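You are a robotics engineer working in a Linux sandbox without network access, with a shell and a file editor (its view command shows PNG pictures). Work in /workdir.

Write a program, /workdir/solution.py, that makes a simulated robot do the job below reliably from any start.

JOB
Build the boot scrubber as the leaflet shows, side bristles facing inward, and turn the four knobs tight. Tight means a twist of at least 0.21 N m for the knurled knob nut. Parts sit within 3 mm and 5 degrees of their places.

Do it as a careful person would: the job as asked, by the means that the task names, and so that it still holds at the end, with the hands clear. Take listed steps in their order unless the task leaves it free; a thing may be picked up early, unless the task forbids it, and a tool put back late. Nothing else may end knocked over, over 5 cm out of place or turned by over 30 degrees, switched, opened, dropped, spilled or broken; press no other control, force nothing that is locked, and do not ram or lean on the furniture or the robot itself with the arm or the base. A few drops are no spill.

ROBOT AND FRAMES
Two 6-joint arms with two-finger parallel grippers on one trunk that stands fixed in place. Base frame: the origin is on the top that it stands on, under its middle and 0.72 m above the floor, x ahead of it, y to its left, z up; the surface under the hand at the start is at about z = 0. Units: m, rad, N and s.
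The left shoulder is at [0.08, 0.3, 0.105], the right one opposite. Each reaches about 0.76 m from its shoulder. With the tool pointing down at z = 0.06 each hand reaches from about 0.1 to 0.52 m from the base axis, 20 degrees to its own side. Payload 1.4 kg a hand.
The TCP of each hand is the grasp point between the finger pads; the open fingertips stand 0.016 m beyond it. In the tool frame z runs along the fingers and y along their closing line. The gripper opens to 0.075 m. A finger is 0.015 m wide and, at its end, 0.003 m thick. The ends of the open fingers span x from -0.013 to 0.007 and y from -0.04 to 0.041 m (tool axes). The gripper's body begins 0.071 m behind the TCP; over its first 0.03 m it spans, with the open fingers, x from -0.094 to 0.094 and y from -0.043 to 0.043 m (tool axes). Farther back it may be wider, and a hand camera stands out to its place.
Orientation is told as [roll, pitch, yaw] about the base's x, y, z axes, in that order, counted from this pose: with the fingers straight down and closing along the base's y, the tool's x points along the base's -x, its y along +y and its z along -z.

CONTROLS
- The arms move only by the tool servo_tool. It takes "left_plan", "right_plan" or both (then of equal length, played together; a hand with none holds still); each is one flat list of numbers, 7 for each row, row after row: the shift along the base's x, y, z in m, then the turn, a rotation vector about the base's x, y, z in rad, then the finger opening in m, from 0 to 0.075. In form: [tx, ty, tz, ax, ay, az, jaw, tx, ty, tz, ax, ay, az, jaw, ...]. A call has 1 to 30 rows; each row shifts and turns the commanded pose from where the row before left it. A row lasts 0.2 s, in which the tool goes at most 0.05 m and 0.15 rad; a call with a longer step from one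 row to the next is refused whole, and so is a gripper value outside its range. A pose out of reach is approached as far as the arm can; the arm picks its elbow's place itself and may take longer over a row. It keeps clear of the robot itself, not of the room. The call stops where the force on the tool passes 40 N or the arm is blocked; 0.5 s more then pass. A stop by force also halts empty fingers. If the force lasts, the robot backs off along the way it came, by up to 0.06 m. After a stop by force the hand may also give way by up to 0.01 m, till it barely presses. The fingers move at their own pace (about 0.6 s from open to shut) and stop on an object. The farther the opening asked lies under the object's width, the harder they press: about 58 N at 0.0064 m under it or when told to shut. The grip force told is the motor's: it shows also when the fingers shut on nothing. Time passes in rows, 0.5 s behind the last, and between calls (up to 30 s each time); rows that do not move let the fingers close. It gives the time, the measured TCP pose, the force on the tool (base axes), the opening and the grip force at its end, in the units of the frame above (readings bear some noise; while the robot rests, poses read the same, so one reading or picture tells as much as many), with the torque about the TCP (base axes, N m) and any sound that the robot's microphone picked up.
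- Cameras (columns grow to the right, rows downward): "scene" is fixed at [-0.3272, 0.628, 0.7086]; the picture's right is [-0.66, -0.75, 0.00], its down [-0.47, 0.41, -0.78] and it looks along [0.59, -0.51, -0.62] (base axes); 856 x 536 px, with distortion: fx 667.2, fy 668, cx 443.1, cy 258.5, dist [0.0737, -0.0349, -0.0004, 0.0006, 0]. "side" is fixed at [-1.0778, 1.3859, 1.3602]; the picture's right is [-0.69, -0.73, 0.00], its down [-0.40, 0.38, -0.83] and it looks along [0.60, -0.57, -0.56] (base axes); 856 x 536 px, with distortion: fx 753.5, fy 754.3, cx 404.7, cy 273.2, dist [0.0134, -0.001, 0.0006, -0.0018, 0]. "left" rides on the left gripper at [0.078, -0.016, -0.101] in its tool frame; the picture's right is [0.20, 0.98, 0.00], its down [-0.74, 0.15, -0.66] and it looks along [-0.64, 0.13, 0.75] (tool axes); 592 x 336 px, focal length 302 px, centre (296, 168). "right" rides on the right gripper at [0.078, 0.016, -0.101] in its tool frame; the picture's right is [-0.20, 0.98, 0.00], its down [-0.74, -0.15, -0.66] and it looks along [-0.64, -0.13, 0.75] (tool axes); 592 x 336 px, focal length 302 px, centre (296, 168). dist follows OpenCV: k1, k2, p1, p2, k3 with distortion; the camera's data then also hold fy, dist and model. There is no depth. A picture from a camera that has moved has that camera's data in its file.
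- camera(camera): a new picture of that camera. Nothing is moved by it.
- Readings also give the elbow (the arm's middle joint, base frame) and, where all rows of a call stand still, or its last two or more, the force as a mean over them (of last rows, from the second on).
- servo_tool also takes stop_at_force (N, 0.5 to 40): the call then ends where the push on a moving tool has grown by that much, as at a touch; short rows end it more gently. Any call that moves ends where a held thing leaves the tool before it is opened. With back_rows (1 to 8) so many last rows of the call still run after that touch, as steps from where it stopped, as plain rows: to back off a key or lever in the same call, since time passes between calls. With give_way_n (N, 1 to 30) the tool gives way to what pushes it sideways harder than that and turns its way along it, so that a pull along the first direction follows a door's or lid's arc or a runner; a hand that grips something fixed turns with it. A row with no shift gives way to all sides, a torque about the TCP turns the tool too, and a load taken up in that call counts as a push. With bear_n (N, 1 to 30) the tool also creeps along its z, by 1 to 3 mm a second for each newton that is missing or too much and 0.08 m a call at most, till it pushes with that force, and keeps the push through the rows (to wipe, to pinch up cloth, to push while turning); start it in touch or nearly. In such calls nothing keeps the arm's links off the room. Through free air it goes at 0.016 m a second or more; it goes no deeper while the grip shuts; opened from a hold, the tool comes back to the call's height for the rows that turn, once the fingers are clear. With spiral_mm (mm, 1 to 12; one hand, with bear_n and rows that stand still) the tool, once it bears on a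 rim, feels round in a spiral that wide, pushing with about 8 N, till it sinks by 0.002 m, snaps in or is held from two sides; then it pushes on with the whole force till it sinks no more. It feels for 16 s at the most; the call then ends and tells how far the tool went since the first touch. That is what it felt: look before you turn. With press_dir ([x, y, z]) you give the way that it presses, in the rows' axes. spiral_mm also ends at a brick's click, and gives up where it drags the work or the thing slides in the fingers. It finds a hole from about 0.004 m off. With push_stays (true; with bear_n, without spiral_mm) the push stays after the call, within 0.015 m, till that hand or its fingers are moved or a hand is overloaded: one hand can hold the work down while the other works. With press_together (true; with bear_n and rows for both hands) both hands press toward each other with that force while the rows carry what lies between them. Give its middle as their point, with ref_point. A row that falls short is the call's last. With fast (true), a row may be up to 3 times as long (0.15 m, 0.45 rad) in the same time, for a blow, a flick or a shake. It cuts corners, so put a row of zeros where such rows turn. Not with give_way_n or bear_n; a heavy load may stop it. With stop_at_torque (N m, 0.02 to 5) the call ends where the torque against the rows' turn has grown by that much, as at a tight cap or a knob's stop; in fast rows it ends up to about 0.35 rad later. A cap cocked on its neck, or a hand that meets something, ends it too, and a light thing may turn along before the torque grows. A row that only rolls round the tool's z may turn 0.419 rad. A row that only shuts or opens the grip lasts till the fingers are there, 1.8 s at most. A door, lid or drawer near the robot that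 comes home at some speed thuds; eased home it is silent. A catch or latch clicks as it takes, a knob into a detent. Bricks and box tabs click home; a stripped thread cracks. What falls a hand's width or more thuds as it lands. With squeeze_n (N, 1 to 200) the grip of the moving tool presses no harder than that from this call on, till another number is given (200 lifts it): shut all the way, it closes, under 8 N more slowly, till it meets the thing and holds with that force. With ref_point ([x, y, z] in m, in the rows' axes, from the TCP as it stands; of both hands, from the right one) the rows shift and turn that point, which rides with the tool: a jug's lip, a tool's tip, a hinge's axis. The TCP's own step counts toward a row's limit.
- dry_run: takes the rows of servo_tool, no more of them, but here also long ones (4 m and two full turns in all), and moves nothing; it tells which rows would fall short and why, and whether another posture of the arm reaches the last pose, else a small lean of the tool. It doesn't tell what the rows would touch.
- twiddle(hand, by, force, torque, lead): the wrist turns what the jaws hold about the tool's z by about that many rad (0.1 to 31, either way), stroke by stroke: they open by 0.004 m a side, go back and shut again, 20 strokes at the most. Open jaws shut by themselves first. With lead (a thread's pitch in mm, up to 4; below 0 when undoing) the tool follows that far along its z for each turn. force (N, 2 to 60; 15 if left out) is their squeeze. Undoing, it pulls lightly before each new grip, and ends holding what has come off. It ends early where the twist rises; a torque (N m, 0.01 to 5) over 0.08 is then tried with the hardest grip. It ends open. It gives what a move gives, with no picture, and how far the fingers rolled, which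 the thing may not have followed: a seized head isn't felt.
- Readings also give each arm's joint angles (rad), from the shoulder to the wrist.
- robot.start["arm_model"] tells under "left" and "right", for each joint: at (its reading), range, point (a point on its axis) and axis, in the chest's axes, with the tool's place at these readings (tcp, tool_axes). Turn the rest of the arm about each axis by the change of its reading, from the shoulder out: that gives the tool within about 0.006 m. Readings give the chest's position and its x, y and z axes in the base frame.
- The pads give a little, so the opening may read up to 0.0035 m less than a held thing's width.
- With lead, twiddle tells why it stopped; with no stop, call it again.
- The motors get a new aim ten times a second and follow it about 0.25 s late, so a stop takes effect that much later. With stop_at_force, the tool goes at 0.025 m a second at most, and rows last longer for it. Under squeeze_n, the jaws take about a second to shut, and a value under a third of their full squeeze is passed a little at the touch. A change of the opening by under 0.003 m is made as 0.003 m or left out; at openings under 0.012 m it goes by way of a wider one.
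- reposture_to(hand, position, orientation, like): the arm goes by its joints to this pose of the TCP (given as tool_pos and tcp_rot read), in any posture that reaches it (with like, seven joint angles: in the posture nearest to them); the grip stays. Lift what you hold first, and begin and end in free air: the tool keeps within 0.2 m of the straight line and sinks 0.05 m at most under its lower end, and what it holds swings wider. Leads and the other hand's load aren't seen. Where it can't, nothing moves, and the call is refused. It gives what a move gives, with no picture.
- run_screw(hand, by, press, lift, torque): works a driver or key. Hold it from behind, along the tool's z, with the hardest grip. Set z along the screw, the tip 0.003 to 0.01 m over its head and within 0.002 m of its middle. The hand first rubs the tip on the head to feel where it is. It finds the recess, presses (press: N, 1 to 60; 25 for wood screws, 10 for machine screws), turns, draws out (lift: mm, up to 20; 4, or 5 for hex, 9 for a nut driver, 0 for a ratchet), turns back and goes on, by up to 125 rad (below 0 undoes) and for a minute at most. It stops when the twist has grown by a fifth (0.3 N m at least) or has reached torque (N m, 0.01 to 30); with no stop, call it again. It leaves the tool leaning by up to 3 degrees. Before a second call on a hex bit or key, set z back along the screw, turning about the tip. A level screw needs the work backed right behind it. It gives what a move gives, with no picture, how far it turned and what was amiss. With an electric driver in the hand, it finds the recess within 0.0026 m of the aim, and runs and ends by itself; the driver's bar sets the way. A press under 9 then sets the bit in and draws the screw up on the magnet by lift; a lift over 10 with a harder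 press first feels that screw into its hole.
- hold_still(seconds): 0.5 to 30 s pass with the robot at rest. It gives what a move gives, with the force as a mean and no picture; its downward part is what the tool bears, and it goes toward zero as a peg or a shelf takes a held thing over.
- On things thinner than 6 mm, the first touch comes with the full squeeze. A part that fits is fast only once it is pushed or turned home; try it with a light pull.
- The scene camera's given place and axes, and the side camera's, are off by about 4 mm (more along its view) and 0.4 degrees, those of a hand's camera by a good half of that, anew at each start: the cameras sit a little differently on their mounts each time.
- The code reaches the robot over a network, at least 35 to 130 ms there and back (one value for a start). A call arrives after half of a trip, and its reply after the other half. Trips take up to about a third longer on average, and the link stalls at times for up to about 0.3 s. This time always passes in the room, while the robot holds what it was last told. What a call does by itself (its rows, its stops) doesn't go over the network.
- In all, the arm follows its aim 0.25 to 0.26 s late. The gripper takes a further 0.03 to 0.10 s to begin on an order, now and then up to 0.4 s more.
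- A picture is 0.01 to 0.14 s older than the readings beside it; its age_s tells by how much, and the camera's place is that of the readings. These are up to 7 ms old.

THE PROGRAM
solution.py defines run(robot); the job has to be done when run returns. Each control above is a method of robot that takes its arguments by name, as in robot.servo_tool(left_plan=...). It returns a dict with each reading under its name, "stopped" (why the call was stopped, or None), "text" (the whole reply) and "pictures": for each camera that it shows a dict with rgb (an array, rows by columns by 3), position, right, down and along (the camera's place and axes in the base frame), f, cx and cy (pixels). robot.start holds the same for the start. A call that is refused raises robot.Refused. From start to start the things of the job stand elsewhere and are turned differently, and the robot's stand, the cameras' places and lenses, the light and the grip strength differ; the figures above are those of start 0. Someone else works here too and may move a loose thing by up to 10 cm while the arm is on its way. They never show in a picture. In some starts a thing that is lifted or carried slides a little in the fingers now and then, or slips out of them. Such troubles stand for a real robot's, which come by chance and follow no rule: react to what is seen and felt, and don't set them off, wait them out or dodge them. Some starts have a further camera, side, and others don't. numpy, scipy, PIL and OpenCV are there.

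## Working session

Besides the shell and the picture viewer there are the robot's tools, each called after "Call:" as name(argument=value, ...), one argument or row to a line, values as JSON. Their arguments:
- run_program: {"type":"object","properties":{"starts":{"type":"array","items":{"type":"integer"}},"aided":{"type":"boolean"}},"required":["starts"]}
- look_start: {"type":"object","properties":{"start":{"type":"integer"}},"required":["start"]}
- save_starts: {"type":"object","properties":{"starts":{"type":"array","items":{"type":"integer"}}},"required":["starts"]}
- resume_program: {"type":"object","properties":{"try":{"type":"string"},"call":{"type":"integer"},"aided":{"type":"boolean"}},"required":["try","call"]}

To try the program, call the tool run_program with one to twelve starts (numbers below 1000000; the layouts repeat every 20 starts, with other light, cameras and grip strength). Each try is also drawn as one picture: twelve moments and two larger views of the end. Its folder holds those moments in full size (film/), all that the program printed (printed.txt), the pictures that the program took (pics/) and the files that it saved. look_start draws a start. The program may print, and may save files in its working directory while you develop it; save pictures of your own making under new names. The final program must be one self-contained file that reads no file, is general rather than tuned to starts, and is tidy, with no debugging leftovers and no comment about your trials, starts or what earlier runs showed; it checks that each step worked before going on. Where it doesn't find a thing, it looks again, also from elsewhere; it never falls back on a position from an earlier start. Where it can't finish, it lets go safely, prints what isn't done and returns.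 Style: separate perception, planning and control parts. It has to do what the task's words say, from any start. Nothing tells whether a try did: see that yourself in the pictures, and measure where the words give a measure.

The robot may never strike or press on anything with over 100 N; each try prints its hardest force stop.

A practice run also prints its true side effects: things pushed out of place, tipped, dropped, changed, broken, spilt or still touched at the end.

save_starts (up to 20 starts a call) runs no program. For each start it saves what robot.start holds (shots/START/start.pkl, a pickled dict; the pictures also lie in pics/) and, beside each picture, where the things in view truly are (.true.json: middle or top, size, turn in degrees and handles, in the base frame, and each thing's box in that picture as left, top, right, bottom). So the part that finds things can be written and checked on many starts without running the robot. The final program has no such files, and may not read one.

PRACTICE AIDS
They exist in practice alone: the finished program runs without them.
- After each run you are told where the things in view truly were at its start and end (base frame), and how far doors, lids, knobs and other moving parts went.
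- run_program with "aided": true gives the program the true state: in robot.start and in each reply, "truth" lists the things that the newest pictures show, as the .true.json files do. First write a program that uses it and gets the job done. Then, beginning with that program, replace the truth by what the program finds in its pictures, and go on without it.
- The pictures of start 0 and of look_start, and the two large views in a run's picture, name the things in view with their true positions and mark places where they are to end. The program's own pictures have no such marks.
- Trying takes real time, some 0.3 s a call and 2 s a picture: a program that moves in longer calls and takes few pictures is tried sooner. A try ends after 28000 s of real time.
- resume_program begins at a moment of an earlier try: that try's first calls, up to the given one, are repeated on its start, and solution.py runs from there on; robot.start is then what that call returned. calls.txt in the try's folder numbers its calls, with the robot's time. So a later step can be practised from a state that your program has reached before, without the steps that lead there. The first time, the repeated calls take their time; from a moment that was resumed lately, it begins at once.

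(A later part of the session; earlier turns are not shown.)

```bash
cd /workdir; cat src/d_find.py src/d_kit.py
```

```text
# =============================================================================
# Perception: searching pictures for things
# =============================================================================

LIKELY, SURE = 0.13, 0.3        # merits of a find


def snap(view, shape, pose, reach, count):
    """Poses up to `reach` pixels off the given one in the picture that match its edges best."""
    line = outline(view, shape, pose)
    if len(line.points) < 10:
        return []
    edges = edge_field(view.image, 1.5) * view.clear
    steps = np.arange(-reach, reach + 1, 3)
    shifts = np.stack(np.meshgrid(steps, steps), -1).reshape(-1, 1, 2)
    rolls, scores = [rotation(UP * angle) for angle in np.arange(-8, 9, 2) * DEG], []
    for roll in rolls:
        pixels = (line.pixels - view.centre) @ roll[:2, :2].T + view.centre + shifts
        wanted = line.weights * (line.normals @ roll[:2, :2].T @ [1, 1j]) ** 2
        scores.append(sample(edges.real, pixels) @ wanted.real + sample(edges.imag, pixels) @ wanted.imag)
    best, poses = np.max(scores, 0), []
    for _ in range(count):
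        index = best.argmax()
        right, down = shifts[index, 0] / view.focal * 0.9
        motion = rotation([-down, right, 0]) @ rolls[np.argmax(scores, 0)[index]]
        poses.append(view.pose @ frame(axes=motion) @ inverse(view.pose) @ pose)
        best[np.abs(shifts - shifts[index]).max((1, 2)) < 13] = -np.inf
    return poses


class Chart:
    """Views laid over each other as if seen from above, to look for a shape at every place and heading."""

    CELL = 2 * MM
    STOREY = 4 * MM

    def __init__(self, views, area):
        self.views = views
        self.size = [fft.next_fast_len(int(extent / self.CELL)) for extent in area[1] - area[0]]
        self.grid = area[0] + self.CELL * np.stack(np.meshgrid(*map(np.arange, self.size), indexing="ij"), -1)
        self.layers, self.spectra = {}, {}

    def layer(self, storey):
        """The edges and the colours (HSV) at one height."""
        if storey not in self.layers:
            points = np.dstack([self.grid, np.full(self.size, storey * self.STOREY)])
            edges, colours, total = 0, 0, 1e-3
            for view in self.views:
                pixels, rays = view.project(points), view.eye - points
                distance = np.linalg.norm(rays, axis=-1)
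                weight = (sample(view.clear, pixels) * (rays[..., 2] / distance ** 2) ** 2).astype(np.float32)
                image = sample(view.image, pixels)
                edges = edges + weight * edge_field(image, 0.8)
                colours, total = colours + weight[..., None] * image, total + weight
            self.layers[storey] = edges / total, cv2.cvtColor(colours / total[..., None], cv2.COLOR_RGB2HSV)
        return self.layers[storey]

    def spectrum(self, storey, colour):
        if (storey, colour) not in self.spectra:
            edges, colours = self.layer(storey)
            self.spectra[storey, colour] = fft.fft2(colour(colours) if colour else edges)
        return self.spectra[storey, colour]

    def match(self, points, values, colour=None):
        """For a stencil of values at points: how well it fits the edges, or a colour, when shifted to each place."""
        storeys = np.round(points[:, 2] / self.STOREY).astype(int)
        cells = np.round(points[:, :2] / self.CELL).astype(int) % self.size
        total = 0
        for storey in np.unique(storeys):
            stencil = np.zeros(self.size, np.complex64)
            np.add.at(stencil, tuple(cells[storeys == storey].T), values[storeys == storey])
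            total = total + self.spectrum(storey, colour) * fft.fft2(stencil).conj()
        return fft.ifft2(total).real / np.abs(values).sum()

    def scores(self, shape, rest, headings):
        """At each place the best score of the shape, lying as at `rest` but turned, and the heading that has it."""
        sky = carry(inverse(rest), 10 * UP)
        sharp = (shape.faces * shape.flanks).sum(1) < 0.8
        upward = np.maximum(shape.faces @ rest[2, :3], shape.flanks @ rest[2, :3]) > 0.1
        outer = (shape.faces @ rest[2, :3] > 0) != (shape.flanks @ rest[2, :3] > 0)
        seen = ((sharp & upward) | outer) & ~shape.hides(sky, shape.points)
        rim, along = carry(rest, shape.points[seen]), shape.steps[seen] @ rest[:3, :3].T
        across = along[:, 0] - 1j * along[:, 1]
        across = across ** 2 / (np.abs(across) + 1e-9)
        top = carry(rest, shape.skin[~shape.hides(sky, shape.skin)])
        top[:, 2] = np.median(top[:, 2])
        best, which = np.full(self.size, -np.inf), np.zeros(self.size)
        for angle in headings:
            spin = turn(UP, angle)
            score = self.match(carry(spin, rim), across * np.exp(-2j * angle))
            score *= self.match(carry(spin, top), np.ones(len(top)), shape.colour)
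            which[score > best] = angle
            best = np.maximum(best, score)
        return best, which

    def peaks(self, shape, rest, headings, count):
        """The best places, as (score, pose)."""
        if shape.colour(self.layer(5)[1]).sum() < 20:
            return []
        best, which = self.scores(shape, rest, headings)
        cells = np.argwhere(best >= cv2.dilate(best, np.ones((9, 9), np.uint8)))
        cells = sorted(map(tuple, cells), key=lambda cell: -best[cell])[:count]
        return [(best[cell], level(*self.grid[cell], 0, which[cell]) @ rest) for cell in cells]


def settled(kind, pose):
    """A fitted pose of a loose part, put level if it nearly lies as it would on a level top."""
    middle = carry(pose, kind.shape.middle)
    if kind.phases and abs(pose[2, 2]) < 0.9:
        pose = pose @ turn(UP, np.arctan2(-pose[2, 1], -pose[2, 0]))
    ups = np.array([(pose @ symmetry)[:3, :3] @ way.pose[2, :3] for symmetry in kind.symmetries for way in kind.rests])
    levelled = turn_about(middle, np.cross(ups[ups[:, 2].argmax()], UP)) @ pose
    change = np.linalg.norm(carry(levelled, kind.shape.corners) - carry(pose, kind.shape.corners), axis=1).max()
    return levelled if change < 3 * MM else pose


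def spot(kind, chart, bodies, count, floors):
    """Fits of parts of a kind that stand clear of the bodies and of each other, the most convincing first."""
    fits, found = [], []
    for way in kind.rests:
        if not kind.phases and sum(fit.merit > SURE for fit in found) >= count:
            break
        candidates = [peak for floor in floors
                      for peak in chart.peaks(kind.shape, shift(z=floor) @ way.pose, way.headings, 4 * count + 8)]
        tried = []
        for score, pose in sorted(candidates, key=lambda pair: -pair[0]):
            if score < 0.8 * LIKELY or len(tried) >= 2 * count + 4:
                break
            if not overlaps(kind.shape, pose, bodies) and sum(overlaps(kind.shape, pose, [body]) for body in tried) < 2:
                tried.append((kind.shape, pose))
                fit = fit_shape(kind.shape, pose, spread(4, 6), chart.views, bodies, widths=(4, 3, 2, 1.5, 1.3))
                sunk = -carry(fit.pose, kind.shape.corners)[:, 2].min() > 6 * MM
                fit.merit = 0 if sunk else score * fit.support
                fits.append(fit)
        found = []
        for fit in sorted(fits, key=lambda fit: -fit.merit):
            if not overlaps(kind.shape, fit.pose, [*bodies, *[(kind.shape, other.pose) for other in found]]):
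                found.append(fit)
    return [fit for fit in found if fit.merit > LIKELY]


def locate(kind, pose, prior, views, bodies, tries=8):
    """The best fit of a part near a pose. It is tried from further starts till it is convincing."""
    starts = np.random.default_rng(0).multivariate_normal(np.zeros(6), 2 * prior, tries) * (np.arange(tries) > 0)[:, None]
    best = Fit(pose, np.zeros((6, 6)), 0.0, 0.0)
    for start in starts:
        for phase in kind.phases or [0]:
            spin = turn(UP, phase)
            doubt = adjoint(spin).T @ prior @ adjoint(spin) + spread(0, (0, 0, 20 * (len(kind.phases) > 1)))
            fit = fit_shape(kind.shape, pose @ from_twist(start) @ spin, doubt, views, bodies, (6, 4, 3, 2, 1.3, 1), pose @ spin)
            best = max(best, fit, key=lambda fit: fit.support * fit.amount)
        if best.support > 0.7:
            break
    if kind.phases:
        best.pose = frame(best.pose[:3, 3], rotation(np.cross(pose[:3, 2], best.pose[:3, 2])) @ pose[:3, :3])
    return best


# =============================================================================
# The kit: how its parts lie, how they can be held, and where they go
# =============================================================================

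@dataclass(eq=False)
class Grasp:
    pose: np.ndarray        # of the tool, in the part's frame
    width: float
    cost: float = 0.0
    precise: bool = True    # whether the part can be fitted when it is held so


@dataclass(eq=False)
class Rest:
    """A way to lie on a level top."""
    pose: np.ndarray
    headings: np.ndarray    # those that look different
    leans: tuple = ()       # (axis, degrees) by which the part may be off when it is let go to lie so


@dataclass(eq=False)
class Kind:
    name: str
    shape: Shape
    rests: list
    symmetries: np.ndarray
    grasps: list
    seats: list             # poses in the frame of the scrubber's base
    holes: np.ndarray       # where the studs enter
    phases: tuple = ()      # of a round part: turns about its axis to try in fits

    @property
    def marks(self):
        """The points by which the part is lined up."""
        return self.holes if len(self.holes) else np.array([[-0.1, 0, 0], [0.1, 0, 0]])

    @property
    def entry(self):
        """The height at which the part first meets the scrubber."""
        return STUD_TOP * MM if len(self.holes) else RIB_TOP * MM


@dataclass(eq=False)
class Part:
    kind: Kind
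    pose: np.ndarray
    fitted: bool = False
    tight: bool = False

    @property
    def body(self):
        return self.kind.shape, self.pose

    @property
    def middle(self):
        return carry(self.pose, self.kind.shape.middle)


def rest(shape, axis, degrees, period, step, leans=()):
    tipped = turn(axis, degrees * DEG)
    pose = frame(-np.r_[carry(tipped, shape.middle)[:2], carry(tipped, shape.corners)[:, 2].min()]) @ tipped
    return Rest(pose, np.arange(0, period, step) * DEG, leans)


def grasps(point, depth, width, tilts, cost=0.0, roll=0, spin=0, precise=True):
    """Grasps with the fingertips `depth` beyond a point (mm), tilted about their closing line (degrees).

    Without roll and spin they come from above and close along y, with the camera towards -x.
    """
    centre = frame(np.multiply(point, MM)) @ turn(X_AXIS, roll * DEG) @ turn(UP, spin * DEG)
    return [Grasp(centre @ turn(Y_AXIS, -tilt * DEG) @ frame(axes=TOOL_DOWN) @ shift(z=depth * MM - FINGERTIP),
                  width * MM, cost + 0.4 * min(abs(tilt) / 45, 1) ** 2, precise) for tilt in tilts]


def spins(step):
    return np.array([turn(UP, angle * DEG) for angle in range(0, 360, step)])


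def on_studs(height):
    return [shift(x * MM, y * MM, height * MM) for x, y in STUDS]


def righting(point, width, roll):
    """Grasps on a long part that has fallen over, by which it can be tipped."""
    return [grasp for spin in (0, 180) for x in (-25, 25)
            for grasp in grasps(np.add(point, (x, 0, 0)), 8, width, (0, 20), 1, roll, spin, precise=False)]


def side_brush(name, shape, height):
    holds = [grasp for spin, sign in ((0, -1), (180, 1)) for x, cost in ((0, 0.4), (20, 0.1), (40, 0))
             for grasp in grasps((sign * x, 14, 20), 9, 52, LONG_TILTS, cost, spin=spin)]
    holds += [grasp for spin in (0, 180) for grasp in grasps((0, 14, 22), 6, 52, (0, 12, 25), 0.7, spin=spin)]
    return Kind(
        f"{name} side brush", shape,
        [rest(shape, X_AXIS, 0, 360, 3, (*LEVEL, (X_AXIS, 38), (X_AXIS, -45))), rest(shape, X_AXIS, 90, 180, 3),
         rest(shape, X_AXIS, -90, 180, 3)], np.array([np.eye(4), turn_about(shape.middle, Y_AXIS * np.pi)]),
        holds + righting((0, 30, 16), 24, -90) + righting((0, -2, 16), 32, 90),
        [level(0, y * MM, height * MM, yaw) for y, yaw in ((-100, 0), (100, np.pi))],
        np.array([[-85, 0, 0], [85, 0, 0]]) * MM)


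LONG_TILTS = (-25, -12, 0, 12, 22, 32, 40)
ROUND_TILTS = (-90, -65, -52, -45, -36, -25, -12, 0, 12, 25, 36, 45, 52, 65, 90)
LEVEL = ((X_AXIS, 0),)
NEARLY_LEVEL = (*LEVEL, (Y_AXIS, 9), (Y_AXIS, -9))
TOPPLING = (*LEVEL, (X_AXIS, 42), (X_AXIS, 48))

SOLE = Kind(
    "red sole brush", SOLE_BRUSH,
    [rest(SOLE_BRUSH, X_AXIS, 0, 180, 3, TOPPLING), rest(SOLE_BRUSH, X_AXIS, 90, 360, 3, TOPPLING[1:]),
     rest(SOLE_BRUSH, X_AXIS, 180, 180, 3)], spins(180),
    [grasp for x, cost in ((-30, 0), (0, 0), (30, 0.4)) for grasp in grasps((x, 0, 29), 9, 31, LONG_TILTS, cost)]
    + righting((0, 12, 20), 40, -90) + righting((0, 0, 5), 40, 180),
    [shift(0, y * MM, 10 * MM) for y in (-50, 0, 50)], np.zeros((0, 3)))
BAR = Kind(
    "scraper bar", SCRAPER_BAR,
    [rest(SCRAPER_BAR, X_AXIS, 0, 180, 2, TOPPLING), rest(SCRAPER_BAR, X_AXIS, 113, 360, 3),
     rest(SCRAPER_BAR, X_AXIS, 22, 360, 3)], spins(180),
    [grasp for x, cost in ((-50, 0), (-28, 0.2), (0, 0.7)) for grasp in grasps((x, 0, 19), 8, 3, LONG_TILTS, cost)]
    + [grasp for spin in (0, 180) for grasp in grasps((0, 7, 1.7), 4, 3.4, (0,), 1, roll=-90, spin=spin, precise=False)],
    [level(x * MM, 0, 26 * MM, np.pi / 2) for x in (85, -85)], np.array([[-100, 0, 0], [100, 0, 0]]) * MM)
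SPACER = Kind(
    "sleeve", SLEEVE, [rest(SLEEVE, X_AXIS, 0, 1, 1, NEARLY_LEVEL), rest(SLEEVE, Y_AXIS, 90, 180, 15, LEVEL)],
    np.concatenate([spins(15), spins(15) @ turn_about(SLEEVE.middle, Y_AXIS * np.pi)]),
    grasps((0, 0, 14), 9, 20, ROUND_TILTS[3:-3]) + grasps((0, 0, 18), 6, 20, (-12, 0, 12), 0.5)
    + grasps((0, 0, 12), 4, 20, (-65, -52, -45, 45, 52, 65), 0.3)
    + [grasp for y in (4, 6.5) for grasp in grasps((0, y, 12), 4, 24, (0,), y / 8, roll=-90, precise=False)],
    on_studs(30), np.zeros((1, 3)), phases=(0,))
BLUE_SIDE, YELLOW_SIDE = side_brush("blue", BLUE_BRUSH, 54), side_brush("yellow", YELLOW_BRUSH, 86)
NUT = Kind(
    "knob", KNOB,
    [rest(KNOB, X_AXIS, 0, 60, 15, NEARLY_LEVEL), rest(KNOB, Y_AXIS, 90, 360, 20, (*LEVEL, (Y_AXIS, 15), (Y_AXIS, -15))), rest(KNOB, Y_AXIS, 180, 60, 15),
     rest(KNOB, Y_AXIS, 65, 360, 20)], spins(15),
    grasps((0, 0, 20), 9, 32, ROUND_TILTS[3:-3]) + grasps((0, 0, 20), 5, 32, ROUND_TILTS, 0.4, precise=False)
    + grasps((0, 0, 4.5), 5, 18, (-142, -135, -128, 128, 135, 142, 180), 0.5, precise=False),
    on_studs(118), np.zeros((1, 3)), phases=(0, 20 * DEG, -20 * DEG))
KINDS = (SOLE, BAR, SPACER, BLUE_SIDE, YELLOW_SIDE, NUT)       # in the leaflet's order
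```

```bash
cd /workdir; cat src/f_plan.py src/g_transfer.py
```

```text
# =============================================================================
# Planning: free room, routes and places to look from
# =============================================================================

class Terrain:
    """The heights of bodies over the bench. What is free stays free when it rises."""

    CELL = 2 * MM
    LOW, HIGH = np.array([-0.25, -0.75]), np.array([0.7, 0.75])
    MARGINS = np.array([0, 2, 4, 6, 10, 14, 20, 30]) * MM

    def __init__(self, bodies):
        self.size = np.round((self.HIGH - self.LOW) / self.CELL).astype(int)
        heights = np.full(self.size, -1, np.float32)
        for shape, pose in bodies:
            for solid in shape.bodies:
                cells = np.clip((carry(pose, solid.corners)[:, :2] - self.LOW) / self.CELL, 0, self.size - 1).astype(int)
                window = tuple(slice(low, high + 1) for low, high in zip(cells.min(0), cells.max(0)))
                x, y = (low + (index[..., None] + 0.5) * self.CELL for low, index in zip(self.LOW, np.ogrid[window]))
                a, b, c, d = (solid.planes @ inverse(pose)).T
                c = np.where(np.abs(c) < 1e-6, 1e-6, c)
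                levels = -(a * x + b * y + d) / c
                top, bottom = levels[..., c > 0].min(-1), levels[..., c < 0].max(-1)
                heights[window] = np.maximum(heights[window], np.where(top > bottom, top, -1))
        kernels = itertools.cycle([cv2.getStructuringElement(kind, (3, 3)) for kind in (cv2.MORPH_RECT, cv2.MORPH_CROSS)])
        self.maps = [heights]
        for width in np.diff(self.MARGINS):
            for _ in range(round(width / self.CELL)):
                heights = cv2.dilate(heights, next(kernels))
            self.maps.append(heights)
        self.maps = np.reshape(self.maps, (len(self.maps), -1))

    def room(self, poses, points):
        """For each pose: the least room, up to the widest margin, that the points it carries have."""
        rooms = np.full(len(poses), self.MARGINS[-1])
        for first in range(0, len(poses), 200):
            x, y, z = carry_all(poses[first:first + 200], points).transpose(1, 0, 2)
            rows, columns = (np.clip(((place - np.float32(low)) / self.CELL).astype(np.int32), 0, size - 1)
                             for place, low, size in zip((x, y), self.LOW, self.size))
            cells = rows * self.size[1] + columns
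            near = np.nonzero(z - self.maps[-1][cells] < self.MARGINS[-1])
            spare = np.minimum(z[near] - self.maps[:, cells[near]], self.MARGINS[:, None]).max(0)
            np.minimum.at(rooms, first + near[0], spare)
        return rooms


class Scene:
    """What is known of the things on the bench."""

    def __init__(self, feet):
        self.fixtures = [(MAST, np.eye(4)), (WALLS, np.eye(4)), *[(ARM_FOOT, shift(*foot[:2])) for foot in feet]]
        self.base, self.leaflet = None, None
        self.parts = []
        self.vacant = []        # places (x, y) on the boards from which big parts have been taken
        self.phantoms = []      # bodies of parts that a closer look didn't show

    @property
    def marks(self):
        """Points along the edges of the base."""
        return carry(self.base, BASE.points[::12])

    def bodies(self, *without):
        standing = [(BASE, self.base), (LEAFLET, self.leaflet)] if self.base is not None else []
        return self.fixtures + standing + [part.body for part in self.parts if part not in without]

    def terrain(self, *without):
        return Terrain(self.bodies(*without))

    def move_base(self, pose):
        for part in self.parts:
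            if part.fitted:
                part.pose = pose @ inverse(self.base) @ part.pose
        self.base = pose

    def loose(self, kind):
        return [part for part in self.parts if part.kind is kind and not part.fitted]

    def open_seats(self, kind):
        taken = [part.middle for part in self.parts if part.kind is kind and part.fitted]
        seats = [self.base @ seat for seat in kind.seats]
        return [seat for seat in seats if all(np.linalg.norm(carry(seat, kind.shape.middle) - at) > 0.02 for at in taken)]

    def missing(self):
        counts = {kind: len(kind.seats) - sum(part.kind is kind for part in self.parts) for kind in KINDS}
        return {kind: count for kind, count in counts.items() if count > 0}


def lowest(poses, points):
    return (poses[:, 2, :3] @ points.T).min(1) + poses[:, 2, 3]


def drawn_back(tools, distance):
    """Tool poses moved as nearly upward as the plane of the pads allows."""
    closing, moved = tools[..., :3, 1], tools.copy()
    moved[..., :3, 3] += distance * unit(UP - closing[..., 2:] * closing)
    return moved


class Reach:
    """Where one arm can put its hand, and how it gets there."""

    PACE = np.array([0.12, 0.12, 0.12, 0.14, 0.14, 0.14])     # rad of each joint in a row
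    CRUISING_HEIGHT = 0.045

    def __init__(self, calibration, mount, view):
        """`mount` is the camera's pose in the tool's frame, and `view` one of its views with the fingers open."""
        self.calibration, self.mount, self.view = calibration, mount, view
        self.clear = cv2.erode(view.clear, np.ones((21, 21)), borderValue=0)
        self.body = np.vstack([PALM.skin[PALM.skin[:, 2] > -0.135], WRIST.bodies[0].skin(18 * MM), carry(mount, CAMERA.skin)])
        self.corners = np.vstack([PALM.corners, WRIST.corners, carry(mount, CAMERA.corners)])
        self.high = calibration.solve(shift(0.25, 0, 0.2) @ frame(calibration.chain.foot) @ turn(Y_AXIS, -25 * DEG)
                                      @ frame(axes=TOOL_DOWN))[0]
        self.random = np.random.default_rng(0)
        self.lookouts = self.scatter(50000)

    def hand(self, opening):
        """Points all over the hand, in the tool's frame."""
        return np.vstack([self.body, *[carry(pose, shape.skin) for shape, pose in fingers(np.eye(4), opening)]])

    def scatter(self, count):
        """Those of so many random poses, well above the bench, that the tool reaches with ease."""
        bearing, radius, height, yaw, lean, towards = self.random.uniform(
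            (-1.4, 0.12, 0.09, -np.pi, 0, -np.pi), (1.4, 0.52, 0.3, np.pi, 1.0, np.pi), (count, 6)).T
        poses = np.tile(np.eye(4), (count, 1, 1))
        leaning = Rotation.from_rotvec(lean[:, None] * np.c_[np.cos(towards), np.sin(towards), 0 * lean])
        poses[:, :3, :3] = (leaning * Rotation.from_rotvec(yaw[:, None] * UP)).as_matrix() @ TOOL_DOWN
        poses[:, :2, 3] = self.calibration.chain.foot[:2] + radius[:, None] * np.c_[np.cos(bearing), np.sin(bearing)]
        poses[:, 2, 3] = height
        return poses[(self.calibration.solve(poses)[1] > 0.25) & (lowest(poses, self.corners) > 0.1)]

    def effort(self, start, ends):
        """About how many rows it takes from one set of joint angles to others."""
        return np.abs((ends - start) / self.PACE).max(-1)

    def strain(self, tools, opening, terrain, floor=0.0, slack=4 * MM):
        """What it costs to have the hand at each pose: infinitely much where it can't be there."""
        tips = np.vstack([carry(pose, shape.corners) for shape, pose in fingers(np.eye(4), opening)])
        able = np.flatnonzero((lowest(tools, tips) > floor) & (lowest(tools, self.corners) > floor + 6 * MM))
        ease = self.calibration.solve(tools[able])[1]
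        able, ease, points = able[ease > 0.04], ease[ease > 0.04], self.hand(opening)
        room = terrain.room(tools[able], points[::7])
        close = (room > 0) & (room < terrain.MARGINS[-1])
        room[close] = terrain.room(tools[able[close]], points)
        costs = np.full(len(tools), np.inf)
        costs[able] = np.where(room > 1.5 * MM, 6 * np.exp(-room / slack) + 2 * np.exp(-ease / 0.07), np.inf)
        return costs + 2 * np.maximum(np.linalg.norm(tools[:, :2, 3] - self.calibration.chain.foot[:2], axis=1) - 0.35, 0)

    def hover(self, tool, least, most):
        """The tool drawn back from what it straddles by as much as it reaches with ease."""
        poses = np.array([drawn_back(tool, distance) for distance in np.linspace(most, least, 8)])
        return poses[np.argmax(np.minimum(self.calibration.solve(poses)[1], 0.15))]

    def above(self, tool, points, terrain):
        """The tool raised till the points on the hand are clear of everything, or as nearly as it reaches."""
        poses = np.array([shift(z=height) @ tool for height in np.arange(0, 0.16, 0.004)])
        poses = poses[:1 + np.cumprod(self.calibration.solve(poses[1:])[1] > 0).sum()]
        return poses[np.argmax(np.minimum(terrain.room(poses, points), 0.0139))]

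    def route(self, start, goal, points, terrain, margin=0.02):
        """Tool poses that lead from joint angles to a pose, keeping the points on the hand clear; None if none do."""
        end = self.calibration.solve(goal)[0]

        def raised(joints, share):
            return joints + share * (self.high - joints) * [0, 1, 1, 1, 1, 0]

        def rooms(path):
            poses = np.array([self.calibration.tool(joints) for joints in path])
            return poses, np.array([terrain.room(poses, points), lowest(poses, points) - self.CRUISING_HEIGHT])

        def length(stops):
            return sum(self.effort(a, b) + 0.01 * np.abs(b - a).sum() for a, b in zip(stops, stops[1:]))

        shares = (0, 0.25, 0.5, 1)
        options = [[start, raised(start, a), raised(end, b), end] for a in shares for b in shares]
        for first, second in self.calibration.solve(self.random.choice(self.lookouts, (60, 2)))[0]:
            options += [[start, first, end], [start, raised(start, 0.5), second, raised(end, 0.5), end]]
        at_ends = rooms([start, end])[1] - 0.003
        best, least_want = None, margin - 0.006
        for stops in sorted(options[:16], key=length) + sorted(options[16:], key=length):
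            path = np.vstack([np.linspace(a, b, int(1.5 * self.effort(a, b)) + 2)[1:] for a, b in zip(stops, stops[1:])])
            poses, room = rooms(path)
            away = np.array([self.effort(start, path), self.effort(end, path)])
            needed = np.minimum(margin, (at_ends[..., None] + 0.002 * away).min(1))
            want = (needed - room).max()
            if want < least_want and (room >= np.minimum(needed, 0.004)).all():
                best, least_want = [*poses[:-1], goal], want
            if least_want <= 0:
                break
        return best

    def sights(self, tools, points):
        """How well the camera shows each point when the tool is at each pose."""
        cameras = tools @ self.mount
        x, y, depth = carry_all(np.linalg.inv(cameras), points).transpose(1, 0, 2)
        pixels = self.view.centre + self.view.focal * np.stack([x, y], -1) / np.maximum(depth, 1e-3)[..., None]
        distance = np.sqrt(x ** 2 + y ** 2 + depth ** 2)
        steepness = (cameras[:, 2, 3, None] - points[:, 2]) / distance
        quality = np.clip(steepness * 2.5 - 1.1, 0, 1) * np.clip(1.9 - distance / 0.28, 0, 1)
        return sample(self.clear, np.clip(pixels, -9, 999)) * quality

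    def best_lookouts(self, merits, terrain, margin, count=1):
        """The indices of the best lookouts that have room."""
        order = np.argsort(-merits)[:300]
        return order[terrain.room(self.lookouts[order], self.hand(OPEN)) >= margin][:count]


# =============================================================================
# Planning: how a part gets from where it lies to its seat
# =============================================================================

TAKE_GAP, RELEASE_GAP = 6 * MM, 4 * MM      # between each open finger and the part
STAGE_EDGE = 0.155                          # the bench nearer than this is bare, and parts can be set down on it
STAGE_SPOTS = [(0.12, y) for y in (-0.15, -0.08, 0, 0.08, 0.15)] + [(x, y) for x in (0.045, 0.075) for y in (-0.125, 0.125)]
SLACK = 1.7 * MM                            # how far off a hand may be that holds a part on its seat
KNOB_OPENING = 0.044
FIRST_TURN = 90 * DEG                       # that a knob must get before it is let go


@dataclass
class Stop:
    """A hand at a part: the part's pose in the labelling that goes with the grasp, and the tool's."""
    cost: float
    pose: np.ndarray = None
    tool: np.ndarray = None
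    seat: np.ndarray = None
    topples: bool = False


class Transfer:
    """Finds the cheapest chain of grasps that brings a part to a seat, by way of the bare bench if need be."""

    SET_DOWN_COST = 3.0
    DROPS = np.array([0, 10, 20, 30]) * MM      # that a part may slide down its studs by itself
    WOBBLES = (0, 12 * DEG, -12 * DEG)          # off the part's own axes, which the closing fingers put right

    def __init__(self, kind, scene, terrain):
        self.kind, self.scene, self.terrain = kind, scene, terrain
        self.seats = np.array(scene.open_seats(kind))
        self.stages, self.remaining, self.puts = [], None, {}

    def seating(self, reach, grasp):
        """The best way to fit the part when it is held so."""
        kind, best = self.kind, Stop(np.inf)
        if not grasp.precise:
            return best

        def strain(poses):
            return reach.strain(poses @ grasp.pose, grasp.width + 2 * RELEASE_GAP, self.terrain, slack=SLACK)

        poses = (self.seats[:, None] @ kind.symmetries).reshape(-1, 4, 4)
        above = kind.entry - self.seats[0, 2, 3]
        drops = [above] if kind is NUT else self.DROPS if len(kind.holes) else [0]
        path = [shift(z=above + (0.012 if len(kind.holes) else 0.05)) @ poses]
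        if kind is NUT:
            path += [shift(z=above) @ poses @ turn(UP, -FIRST_TURN * share) for share in (0.5, 1)]
        costs = np.max([strain(stage) for stage in path], 0)
        costs += 1.2 * np.exp(-reach.sights(shift(z=above) @ poses @ grasp.pose, self.scene.marks).mean(1) / 0.05)
        able = np.flatnonzero(np.isfinite(costs))
        for drop in drops if len(able) else ():
            raised = shift(z=drop) @ poses[able]
            totals = costs[able] + strain(raised) + 35 * (drop - drops[0])
            index = totals.argmin()
            if totals[index] < best.cost:
                seat = self.seats[able[index] // len(kind.symmetries)]
                best = Stop(totals[index], raised[index], raised[index] @ grasp.pose, seat)
        return best

    def takings(self, reach, grasp, poses, terrain, floor, wobbles=(0,)):
        """The costs (poses, ways) of taking a part at each pose, and for each way its labelling and tool pose.

        The poses must differ only in place and heading.
        """
        labels = np.tile(self.kind.symmetries, (len(wobbles), 1, 1))
        extra = 5 * np.abs(np.repeat(wobbles, len(self.kind.symmetries)))
        holds = np.concatenate([self.kind.symmetries @ grasp.pose @ turn_about(10 * MM * UP, X_AXIS * wobble)
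                                for wobble in wobbles])
        _, closing, along, _ = (poses[0, 2] @ holds).T
        fair = (along < -0.6) & (np.abs(closing) < 0.5)
        if not fair.any():
            return np.full((len(poses), 1), np.inf), None, None
        labels, holds, extra = labels[fair], holds[fair], extra[fair]
        tools = (poses[:, None] @ holds).reshape(-1, 4, 4)
        opening = grasp.width + 2 * TAKE_GAP
        costs = reach.strain(tools, opening, terrain, floor) + 2 * np.abs(tools[:, 2, 1])
        costs[reach.calibration.solve(drawn_back(tools, 0.045))[1] < 0.04] = np.inf
        return costs.reshape(len(poses), -1) + extra, labels, holds

    def taking(self, reach, grasp, part, terrain):
        """The best way to take a part with a grasp."""
        floor = max(lowest(part.pose[None], part.kind.shape.corners)[0] + 1 * MM,
                    BOARD_TOP - 1 * MM if part.middle[0] > STAGE_EDGE else 0)
        costs, labels, holds = self.takings(reach, grasp, part.pose[None], terrain, floor, self.WOBBLES)
        best = costs.argmin()
        if np.isinf(costs[0, best]):
            return Stop(np.inf)
        return Stop(costs[0, best] + grasp.cost, part.pose @ labels[best], part.pose @ holds[best])

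    def lay_out_stages(self):
        """For each way to lie, on the bench and on the boards: the poses that have room."""
        shape = self.kind.shape
        for way, (spots, floor) in itertools.product(self.kind.rests, ((STAGE_SPOTS, 0), (self.scene.vacant, BOARD_TOP))):
            if way.leans and len(spots):
                yaws = [0] if self.kind.phases and way is self.kind.rests[0] else np.arange(0, 360, 22.5) * DEG
                poses = np.array([level(x, y, floor, yaw) @ way.pose for x, y in spots for yaw in yaws])
                bare = (carry_all(poses, shape.corners)[:, 0].max(1) < STAGE_EDGE) | (floor > 0)
                poses = poses[bare & (self.terrain.room(poses, shape.skin) > 15 * MM)]
                if len(poses):
                    self.stages.append((way, poses, floor))

    def puttings(self, reach, grasp):
        """The ways to set the part down when it is held so: its poses and leans, the stages they lead to, their costs."""
        if (reach, grasp) not in self.puts:
            shape, first, found = self.kind.shape, 0, [(np.zeros((0, 4, 4)), [], np.zeros(0, int), [])]
            for way, poses, floor in self.stages:
                for axis, degrees in way.leans:
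                    leans = self.kind.symmetries @ turn_about(shape.middle, axis * degrees * DEG)
                    _, closing, along, _ = (poses[0, 2] @ leans @ grasp.pose).T
                    for lean in leans[(along < -0.6) & ((np.abs(closing) < 0.13) | (abs(degrees) > 30))]:
                        leaning = poses @ lean
                        leaning[:, 2, 3] += floor - lowest(leaning, shape.corners)
                        tools = leaning @ grasp.pose
                        costs = reach.strain(tools, grasp.width + 2 * RELEASE_GAP, self.terrain, floor + 1 * MM)
                        costs += abs(degrees) / 15 + 10 * np.maximum(0.11 - tools[:, 0, 3], 0)
                        costs[reach.calibration.solve(drawn_back(tools, 0.045))[1] < 0.04] = np.inf
                        found.append((leaning, [abs(degrees)] * len(poses), first + np.arange(len(poses)), costs + self.SET_DOWN_COST))
                first += len(poses)
            self.puts[reach, grasp] = [np.concatenate(column) for column in zip(*found)]
        return self.puts[reach, grasp]

    def putting(self, reach, grasp):
        """The best way to set the part down, with all that is still to do then counted in."""
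        poses, leans, stages, costs = self.puttings(reach, grasp)
        if not len(poses):
            return Stop(np.inf)
        totals = costs + self.remaining[stages]
        best = totals.argmin()
        return Stop(totals[best], poses[best], poses[best] @ grasp.pose, topples=leans[best] > 12)

    def rate_stages(self, seatings):
        """Works out what it costs to get the part from each stage to its seat, given the costs of seating it."""
        self.lay_out_stages()
        takes = {hold: np.concatenate([[], *[self.takings(*hold, poses, self.terrain, floor + 1 * MM)[0].min(1)
                                             for _, poses, floor in self.stages]]) + hold[1].cost for hold in seatings}
        onward = seatings
        for _ in range(4):
            self.remaining = np.min([takes[hold] + onward[hold] for hold in takes], 0)
            onward = {hold: min(cost, self.putting(*hold).cost) for hold, cost in seatings.items()}
        return onward

    def choose(self, reaches, parts, setbacks):
        """The part to take next, with the reach, the grasp and the stop to take it by; None if there is no way.

        `setbacks` counts those that each part, and each pair of reach and grasp, have led to.
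        """
        seatings = {hold: self.seating(*hold).cost for hold in itertools.product(reaches, self.kind.grasps)}
        picks = [(part, *hold, self.taking(*hold, part, terrain))
                 for part, terrain in zip(parts, map(self.scene.terrain, parts)) for hold in seatings]

        def best(onward):
            costs = [stop.cost + onward[reach, grasp] + 0.5 * (setbacks[part] + setbacks[reach, grasp])
                     for part, reach, grasp, stop in picks]
            return picks[np.argmin(costs)], min(costs)

        pick, self.cost = best(seatings)
        if self.cost > self.SET_DOWN_COST + 0.5:
            pick, self.cost = best(self.rate_stages(seatings))
        return pick if np.isfinite(self.cost) else None

    def destination(self, reach, grasp):
        """Where to bring the part now that it is held so."""
        stop = self.seating(reach, grasp)
        return stop if self.remaining is None else min(stop, self.putting(reach, grasp), key=lambda stop: stop.cost)

    def nearest_stage(self, reach, grasp):
        """The easiest way to be rid of the part that leaves it where it can be taken again."""
        self.rate_stages({(reach, other): 0.0 for other in self.kind.grasps})
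        return self.putting(reach, grasp)


@dataclass
class Stroke:
    """A clockwise turn of a knob by a hand that goes round with it."""
    reach: Reach
    grasp: Grasp
    first: float        # the knob's heading at the start
    angle: float


def longest_stroke(reaches, seat, terrain):
    """The best way to turn the knob above a seat."""
    step, best, merit = 7.5 * DEG, None, 0.0
    yaws = -np.arange(48) * step
    for reach, grasp in itertools.product(reaches, [grasp for grasp in NUT.grasps if grasp.precise]):
        tools = np.array([level(*seat[:3, 3], yaw) for yaw in yaws]) @ grasp.pose
        able = np.max([reach.strain(shift(z=z) @ tools, KNOB_OPENING, terrain, slack=SLACK) for z in (0, 0.014)], 0) < 1.2
        for first in np.flatnonzero(able & ~np.roll(able, 1)):
            angle = (np.argmin(np.roll(able, -first)) - 1) * step
            if angle / (1 + 1.5 * grasp.cost) > merit:
                best, merit = Stroke(reach, grasp, yaws[first], angle), angle / (1 + 1.5 * grasp.cost)
    return best
```

```bash
cd /workdir; cat src/e_kin.py dev/harness.py dev/rp.py dev/build.sh dev/nt.sh dev/rec.py dev/ed.py
```

```text
# =============================================================================
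# Kinematics, and their calibration against the scrubber's base
# =============================================================================

JOINTS = [0, 1, 3, 4, 5, 6]


class Chain:
    """An arm as its readings tell it: a turntable, three pitch joints, a side swing and a roll."""

    def __init__(self, model, chest):
        self.rest = np.array(model["at"])[JOINTS]
        self.limits = np.array(model["range"])[JOINTS]
        self.points = np.array(model["point"])[JOINTS] + chest
        self.axes = unit(np.array(model["axis"])[JOINTS])
        self.tool = frame(model["tcp"] + chest, Rotation.from_matrix(np.transpose(model["tool_axes"])).as_matrix())
        self.foot = self.points[0]
        self.flat = np.r_[0, self.rest[1:4], np.pi / 2, 0]
        self.flat_tool, points, self.flat_axes = self.forward(self.flat)
        wrist = points[5] + self.flat_axes[5] * ((points[4] - points[5]) @ self.flat_axes[5])
        self.wrist = carry(inverse(self.flat_tool), wrist)
        self.links = np.diff([p[0] + 1j * p[2] for p in (self.foot, *points[1:4], wrist)])

    def forward(self, joints):
        """The tool's pose, and a point on each joint's axis with that axis."""
        motion, points, axes = np.eye(4), [], []
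        for point, axis, angle in zip(self.points, self.axes, joints - self.rest):
            points.append(carry(motion, point))
            axes.append(motion[:3, :3] @ axis)
            motion = motion @ turn_about(point, axis * angle)
        return motion @ self.tool, np.array(points), np.array(axes)

    def solve(self, poses):
        """Joint angles for tool poses (..., 4, 4), and how far the elbow is from being stretched."""
        side, along = poses[..., :3, 1], poses[..., :3, 2]
        wrist = poses[..., :3, 3] + poses[..., :3, :3] @ self.wrist - self.foot
        bearing = np.arctan2(wrist[..., 1], wrist[..., 0])
        outward = np.stack([np.cos(bearing), np.sin(bearing), 0 * bearing], -1)
        across = np.cross(UP, outward)
        pointing = (along * outward).sum(-1) + 1j * along[..., 2]
        pitch = -np.angle(pointing / (self.flat_tool[0, 2] + 1j * self.flat_tool[2, 2]))
        base, upper, fore, last = self.links
        reach = np.hypot(wrist[..., 0], wrist[..., 1]) + 1j * wrist[..., 2] - base - last * np.exp(-1j * pitch)
        cosine = (abs(reach) ** 2 + abs(upper) ** 2 - abs(fore) ** 2) / (2 * abs(reach) * abs(upper))
        elbow = abs(upper) * np.exp(1j * (np.angle(reach) + np.arccos(np.clip(cosine, -1, 1))))
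        first, second = -np.angle(elbow / upper), -np.angle((reach - elbow) / fore)
        swing = np.arcsin(np.clip((along * across).sum(-1), -1, 1))
        roll = np.arctan2((np.cross(across, side) * along).sum(-1), (across * side).sum(-1))
        signs = np.sign([self.flat_axes[0, 2], 1, 1, 1, self.flat_axes[4, 0], -self.flat_axes[5, 2]])
        joints = self.flat + signs * np.stack([bearing, first, second - first, pitch - second, swing, roll], -1)
        return joints, (0.98 - np.abs(cosine)) * 5


class Calibration:
    """Tells true poses from read ones, and learns to from views of the scrubber's base.

    The unknowns are the joints' zero errors (6), the sag of the pitch joints (3),
    the seat of the arm's foot (6) and the seat of the camera (6).
    """

    MEAN = np.r_[np.zeros(6), np.array([0.06, 0.11, 0.1]) * DEG, np.zeros(12)]
    DEVIATION = np.sqrt(np.r_[np.square(np.array([1.5, 0.8, 1, 2.5, 2.5, 2.5, 0.04, 0.06, 0.15]) * DEG),
                              np.diag(spread((20, 20, 6), (0.5, 0.9, 0.1))), np.diag(spread((1.5, 1.5, 2.5), 0.25))])
    WEIGHTS = ((2, 10.0), (3, 8.0), (4, 5.0))      # N, at these joints
    HAND_WEIGHT = 9.0
    USUAL_TORQUES = np.array([6, 5, 0.5])
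    PLAY = np.array([0.11, 0.04, 0.04, 0.05, 0.07, 0.08]) * DEG     # of the joints
    JITTER = spread(0.15, 0.03)                                     # of the camera's readings

    def __init__(self, chain):
        self.chain = chain
        self.forget()

    def forget(self):
        self.values, self.covariance = self.MEAN.copy(), np.diag(self.DEVIATION ** 2)
        self.sightings = []     # (joints, camera as read, base in the camera's frame, its covariance)

    @property
    def seat(self):
        return frame(self.chain.foot) @ from_twist(self.values[9:15]) @ frame(-self.chain.foot)

    @property
    def yaw(self):
        """By how much the whole arm is turned against its readings."""
        return self.values[14] + self.values[0] * self.chain.axes[0, 2]

    def torques(self, joints):
        """The torques of gravity on the pitch joints."""
        tool, points, axes = self.chain.forward(joints)
        weights = [(points[j], j, weight) for j, weight in self.WEIGHTS]
        weights.append((tool[:3, 3] - 0.11 * tool[:3, 2], 5, self.HAND_WEIGHT))
        moments = [sum(weight * (place - points[j]) for place, at, weight in weights if at > j) for j in (1, 2, 3)]
        return (np.cross(moments, -UP) * axes[1:4]).sum(1)

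    def errors(self, torques):
        return self.values[:6] + np.r_[0, self.values[6:9] * torques, 0, 0]

    def correction(self, joints):
        """The motion that takes the read pose of anything on the hand to its true pose."""
        true = self.chain.forward(joints + self.errors(self.torques(joints)))[0]
        return self.seat @ true @ inverse(self.chain.forward(joints)[0])

    def solve(self, poses):
        """Rough joint readings that put the tool at true poses, and their room to the limits."""
        joints, stretch = self.chain.solve(inverse(self.seat) @ poses)
        joints = joints - self.errors(self.USUAL_TORQUES)
        limits = self.chain.limits
        return joints, np.minimum(np.minimum(joints - limits[:, 0], limits[:, 1] - joints).min(-1), stretch)

    def tool(self, joints):
        """The tool's rough true pose at these readings: the inverse of `solve`."""
        return self.seat @ self.chain.forward(joints + self.errors(self.USUAL_TORQUES))[0]

    def reading(self, pose):
        """What the tool's pose reads when it truly is at `pose`."""
        joints = self.chain.solve(inverse(self.seat) @ pose)[0]
        return self.chain.forward(joints - self.errors(self.torques(joints - self.values[:6])))[0]

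    def camera(self, joints, read):
        return self.correction(joints) @ read @ from_twist(self.values[15:])

    def sensitivity(self, joints, camera, target):
        """How a thing at `target` seems to move, in its own frame, with the unknowns and by chance."""
        torques = self.torques(joints)
        _, points, axes = self.chain.forward(joints + self.errors(torques))
        screws = adjoint(self.seat) @ np.c_[np.cross(points, axes), axes].T
        slopes = adjoint(inverse(target)) @ np.c_[screws, screws[:, 1:4] * torques,
                                                  adjoint(frame(self.chain.foot)), adjoint(camera)]
        play, lever = slopes[:, :6] * self.PLAY, slopes[:, 15:]
        return slopes, play @ play.T + lever @ self.JITTER @ lever.T

    def doubt(self, joints, camera, target):
        """Covariance of where a thing at `target` seems to be from this camera, in the thing's frame."""
        slopes, chance = self.sensitivity(joints, camera, target)
        return slopes @ self.covariance @ slopes.T + chance

    def record(self, joints, camera, fit):
        """Keeps a fit of the base to a view that was thought to be taken from `camera`."""
        read = inverse(self.correction(joints)) @ camera @ inverse(from_twist(self.values[15:]))
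        self.sightings.append((joints, read, inverse(camera) @ fit.pose, np.linalg.inv(fit.information + np.eye(6))))

    def lesson(self, joints, camera, base):
        """How much a view of the base from this camera would tell about the unknowns."""
        slopes, chance = self.sensitivity(joints, camera, base)
        noise = chance + spread(0.3, 0.08)
        return np.linalg.slogdet(slopes @ self.covariance @ slopes.T + noise)[1] - np.linalg.slogdet(noise)[1]

    def learn(self, base):
        """Fits the unknowns to the sightings of the base, which stands at `base`."""
        for _ in range(3):
            information = np.diag(self.DEVIATION ** -2.0)
            pull = information @ (self.MEAN - self.values)
            for joints, read, seen, covariance in self.sightings:
                camera = self.camera(joints, read)
                miss = to_twist(inverse(base) @ camera @ seen)
                slopes, chance = self.sensitivity(joints, camera, base)
                weight = np.linalg.inv(covariance + chance)
                if len(self.sightings) >= 6:
                    weight /= max(1.0, miss @ weight @ miss / 15)
                information += slopes.T @ weight @ slopes
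                pull -= slopes.T @ weight @ miss
            self.covariance = np.linalg.inv(information)
            self.values = self.values + self.covariance @ pull



# ---- development harness (not part of the final program) ----
import pickle, time, traceback, os, glob, json
np.set_printoptions(linewidth=200, suppress=True, precision=1)
SC = np.array([MM] * 3 + [DEG] * 3)
def note(*a):
    with open('notes.txt', 'a') as f: print(f'[{REC.n:4d} {REC.clock:6.1f} {time.process_time():4.0f}]', *a, file=f)
def describe(p):
    return f"{p.kind.name} {p.middle / MM} yaw {heading(p.pose) / DEG:.0f} tilt {np.arccos(np.clip(p.pose[2, 2], -1, 1)) / DEG:.0f}"
def jt(a):
    tool, pts, axes = a.calibration.chain.forward(a.joints)
    F, M = a.reading('wrist_force'), a.reading('wrist_torque')
    return np.round(((M + np.cross(tool[:3, 3] - pts, F)) * axes).sum(1), 2).tolist()
def strip(r):
    r = dict(r)
    if 'pictures' in r: r['pictures'] = {c: {k: v for k, v in P.items() if k != 'rgb'} for c, P in r['pictures'].items()}
    return r
class Recorder:
    def __init__(s, robot, start=None, n=0):
        global REC
        REC = s; s.robot = robot; s.start = start or robot.start; s.Refused = robot.Refused; s.n = n; s.clock = 0
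        s.f = open('rec.pkl', 'wb'); pickle.dump(('start', {}, strip(s.start)), s.f)
        for i in range(n): pickle.dump(('skipped', {}, {}), s.f)
        s.f.flush()
    def __getattr__(s, name):
        def call(**kw):
            s.n += 1
            try: r = getattr(s.robot, name)(**kw)
            except s.Refused as e:
                pickle.dump((name, kw, dict(refused=str(e))), s.f); s.f.flush(); note('REFUSED', e); raise
            s.clock = r.get('clock', s.clock)
            extra = [l for l in r['text'].split('\n') if l and not l.startswith(('left', 'right', 'clock', 'chest', 'head pan'))] if name != 'camera' else ''
            if extra: note('TEXT', extra)
            pickle.dump((name, kw, strip(r)), s.f); s.f.flush()
            return r
        return call
def state_of(b):
    sc = b.scene
    return dict(n=REC.n, readings=strip(b.link.readings), base=sc.base, leaflet=sc.leaflet, vacant=sc.vacant, interest=b.scout.interest,
                parts=[(KINDS.index(p.kind), p.pose, p.fitted, 0, p.tight) for p in sc.parts],
                arms=[(a.calibration.values, a.calibration.covariance, a.calibration.sightings, a.aim, a.jaw, a in b.scout.parked) for a in b.arms])
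def restore(b, S):
    sc = b.scene; sc.base, sc.leaflet, sc.vacant, b.scout.interest = S['base'], S['leaflet'], S['vacant'], S['interest']
    b.link.readings = S['readings']
    for k, pose, fitted, staged, tight in S['parts']:
        sc.parts.append(Part(KINDS[k], pose, fitted, tight))
    for a, (v, c, s, aim, jaw, parked) in zip(b.arms, S['arms']):
        a.calibration.values, a.calibration.covariance, a.calibration.sightings, a.aim, a.jaw = v, c, s, aim, jaw
        if parked: b.scout.parked.add(a)
def checkpoint(b):
    os.makedirs('ck', exist_ok=True); pickle.dump(state_of(b), open(f'ck/{REC.n}.pkl', 'wb')); note('checkpoint', REC.n)
    if os.path.exists('/workdir/dev/STOP'): raise SystemExit
_run, _Builder = run, Builder
def run(robot):
    global Builder
    try:
        if robot.start.get('clock', 0) > 0 or 'clock' not in robot.start:
            src, n = open('/workdir/dev/RESUME').read().split(); src = glob.glob(f'/workdir/runs/{src}*')[0]
            start = pickle.load(open(src + '/start.pkl', 'rb')); rec = Recorder(robot, start, int(n))
            b = _Builder(rec)
            restore(b, pickle.load(open(f'{src}/ck/{n}.pkl', 'rb'))); Builder = lambda robot: b
        else:
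            rec = Recorder(robot)
        pickle.dump(rec.start, open('start.pkl', 'wb'))
        _run(rec); note('END')
    except BaseException:
        note('CRASH', traceback.format_exc())
"""offline replay: builder(run, ck) and view(b, C, call)"""
import rec
from core import *
import glob,os
SC = np.array([MM] * 3 + [DEG] * 3)
import core
def note(*a): print(*a)
core.note=note; core.SC=SC
src=open('/workdir/dev/harness.py').read()
exec(src[src.index('def describe'):src.index('def jt')],core.__dict__); exec(src[src.index('def restore'):src.index('def checkpoint')],core.__dict__)
describe=core.describe
np.set_printoptions(precision=1)
class Fake: pass
def cks(run): return sorted(int(os.path.basename(f)[:-4]) for f in glob.glob(rec.rundir(run)+'/ck/*.pkl'))
def builder(run,call):
    d=rec.rundir(run); rb=Fake(); rb.start=pickle.load(open(d+'/start.pkl','rb')); b=Builder(rb)
    k=[c for c in cks(run) if c<=call]
    if k: core.restore(b,pickle.load(open(f'{d}/ck/{k[-1]}.pkl','rb')))
    b.C=rec.calls(run); return b
def view(b,call):
    n,kw,r=b.C[call]; side=kw['camera']; arm=[a for a in b.arms if a.side==side][0]
    i=call
    while 'left_tool_pos' not in b.C[i][2]: i-=1
    b.link.readings=b.C[i][2]
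    return arm,arm.view(rec.pic(r['pictures'][side]))
def out(ims,cols=2,S=1): sheet(ims,cols,'/workdir/v/a.png',S)
#!/bin/bash
# build.sh : development build with harness ; build.sh final : release build
cd /workdir
if [ "$1" = final ]; then cat src/[a-z]_*.py | grep -v '#DBG$' | sed 's/#REL //' > solution.py; else cat src/[a-z]_*.py dev/harness.py "${@/#/dev/}" > solution.py; fi
python -m py_compile solution.py && wc -l solution.py
#!/bin/bash
# nt.sh RUN [pattern to drop]: compact notes
for d in /workdir/runs/$1*; do echo "== $d"; grep -v "travel\|checkpoint\|  load\|   base\|  line\|  lower\|confirm\|skip\| down \|shut\|sight\|\] cal\|guess${2:+\\|$2}" $d/notes.txt | sed 's/^\[ *\([0-9]*\)[^]]*\]/\1/' | tr -s ' ' | cut -c1-${W:-170}; done
from core import *
import glob,os
def rundir(r): return r if os.path.isdir(r) else glob.glob(f'/workdir/runs/{r}*')[0]
def calls(run):
    run=rundir(run); out=[]
    with open(run+'/rec.pkl','rb') as f:
        while True:
            try: out.append(pickle.load(f))
            except EOFError: break
    files=sorted(glob.glob(run+'/pics/*.png'),key=lambda x:int(os.path.basename(x).split('_')[0])); files=[x for x in files if not os.path.basename(x).startswith('000')]; k=0
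    for i,(n,kw,r) in enumerate(out):
        for c,P in r.get('pictures',{}).items():
            if i==0: P['file']=f'{run}/pics/000_{c}.png'
            elif k<len(files): P['file']=files[k]; k+=1
    return out
def pic(P): return dict(P,rgb=cv2.imread(P['file'])[:,:,::-1])
def pics(run): return [(i,pic(P)) for i,(n,kw,r) in enumerate(calls(run)) if i for P in r.get('pictures',{}).values()]
if __name__=='__main__':
    P=pics(sys.argv[1]); a=sys.argv[2:]
    if len(a)==1 and '-' in a[0]: lo,hi=map(int,a[0].split('-')); P=[p for p in P if lo<=p[0]<=hi]
    elif a: P=[p for p in P if str(p[0]) in a]
    print([i for i,_ in P]); sheet([bgr(p,i) for i,p in P],3 if len(P)<=9 else 4,'/workdir/v/a.png',1 if len(P)<=9 else .7)
def show(run,lo,hi):
    C=calls(run)
    for i in range(lo,min(hi+1,len(C))):
        n,kw,r=C[i]
        if n=='camera' or 'refused' in r: print(i,n,kw if n=='camera' else r); continue
        h='left' if 'left_plan' in kw or kw.get('hand')=='left' else 'right'
        pl=np.array(kw.get(h+'_plan',[0]*7)).reshape(-1,7)
        extra=[l for l in r['text'].split('\n') if not l.startswith(('left','right','clock','chest','head pan'))]
        print(i,h[0],len(pl),np.round(pl[:,:3].sum(0)/MM,1),np.round(pl[:,3:6].sum(0)/DEG,1),round(pl[-1,6],4),{k:v for k,v in kw.items() if 'plan' not in k} or '','->',np.array(r[h+'_tool_pos'])/MM,np.round(np.array(r[h+'_tcp_rot'])/DEG,1),r[h+'_wrist_force'],r[h+'_wrist_torque'],r[h+'_opening'],r['clock'],extra or '')
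def edit(path, *pairs):
    path='/workdir/src/'+path+'.py' if '/' not in path else path
    s=open(path).read()
    for a,b in pairs:
        assert s.count(a)==1,(path,a,s.count(a))
        s=s.replace(a,b)
    open(path,'w').write(s)
def between(path, first, last, new):
    """replace from the start of `first` up to (not including) `last`"""
    path='/workdir/src/'+path+'.py' if '/' not in path else path
    s=open(path).read(); assert s.count(first)==1,(first,s.count(first)); i=s.index(first); j=s.index(last,i+1) if last else len(s)
    open(path,'w').write(s[:i]+new+s[j:])
```

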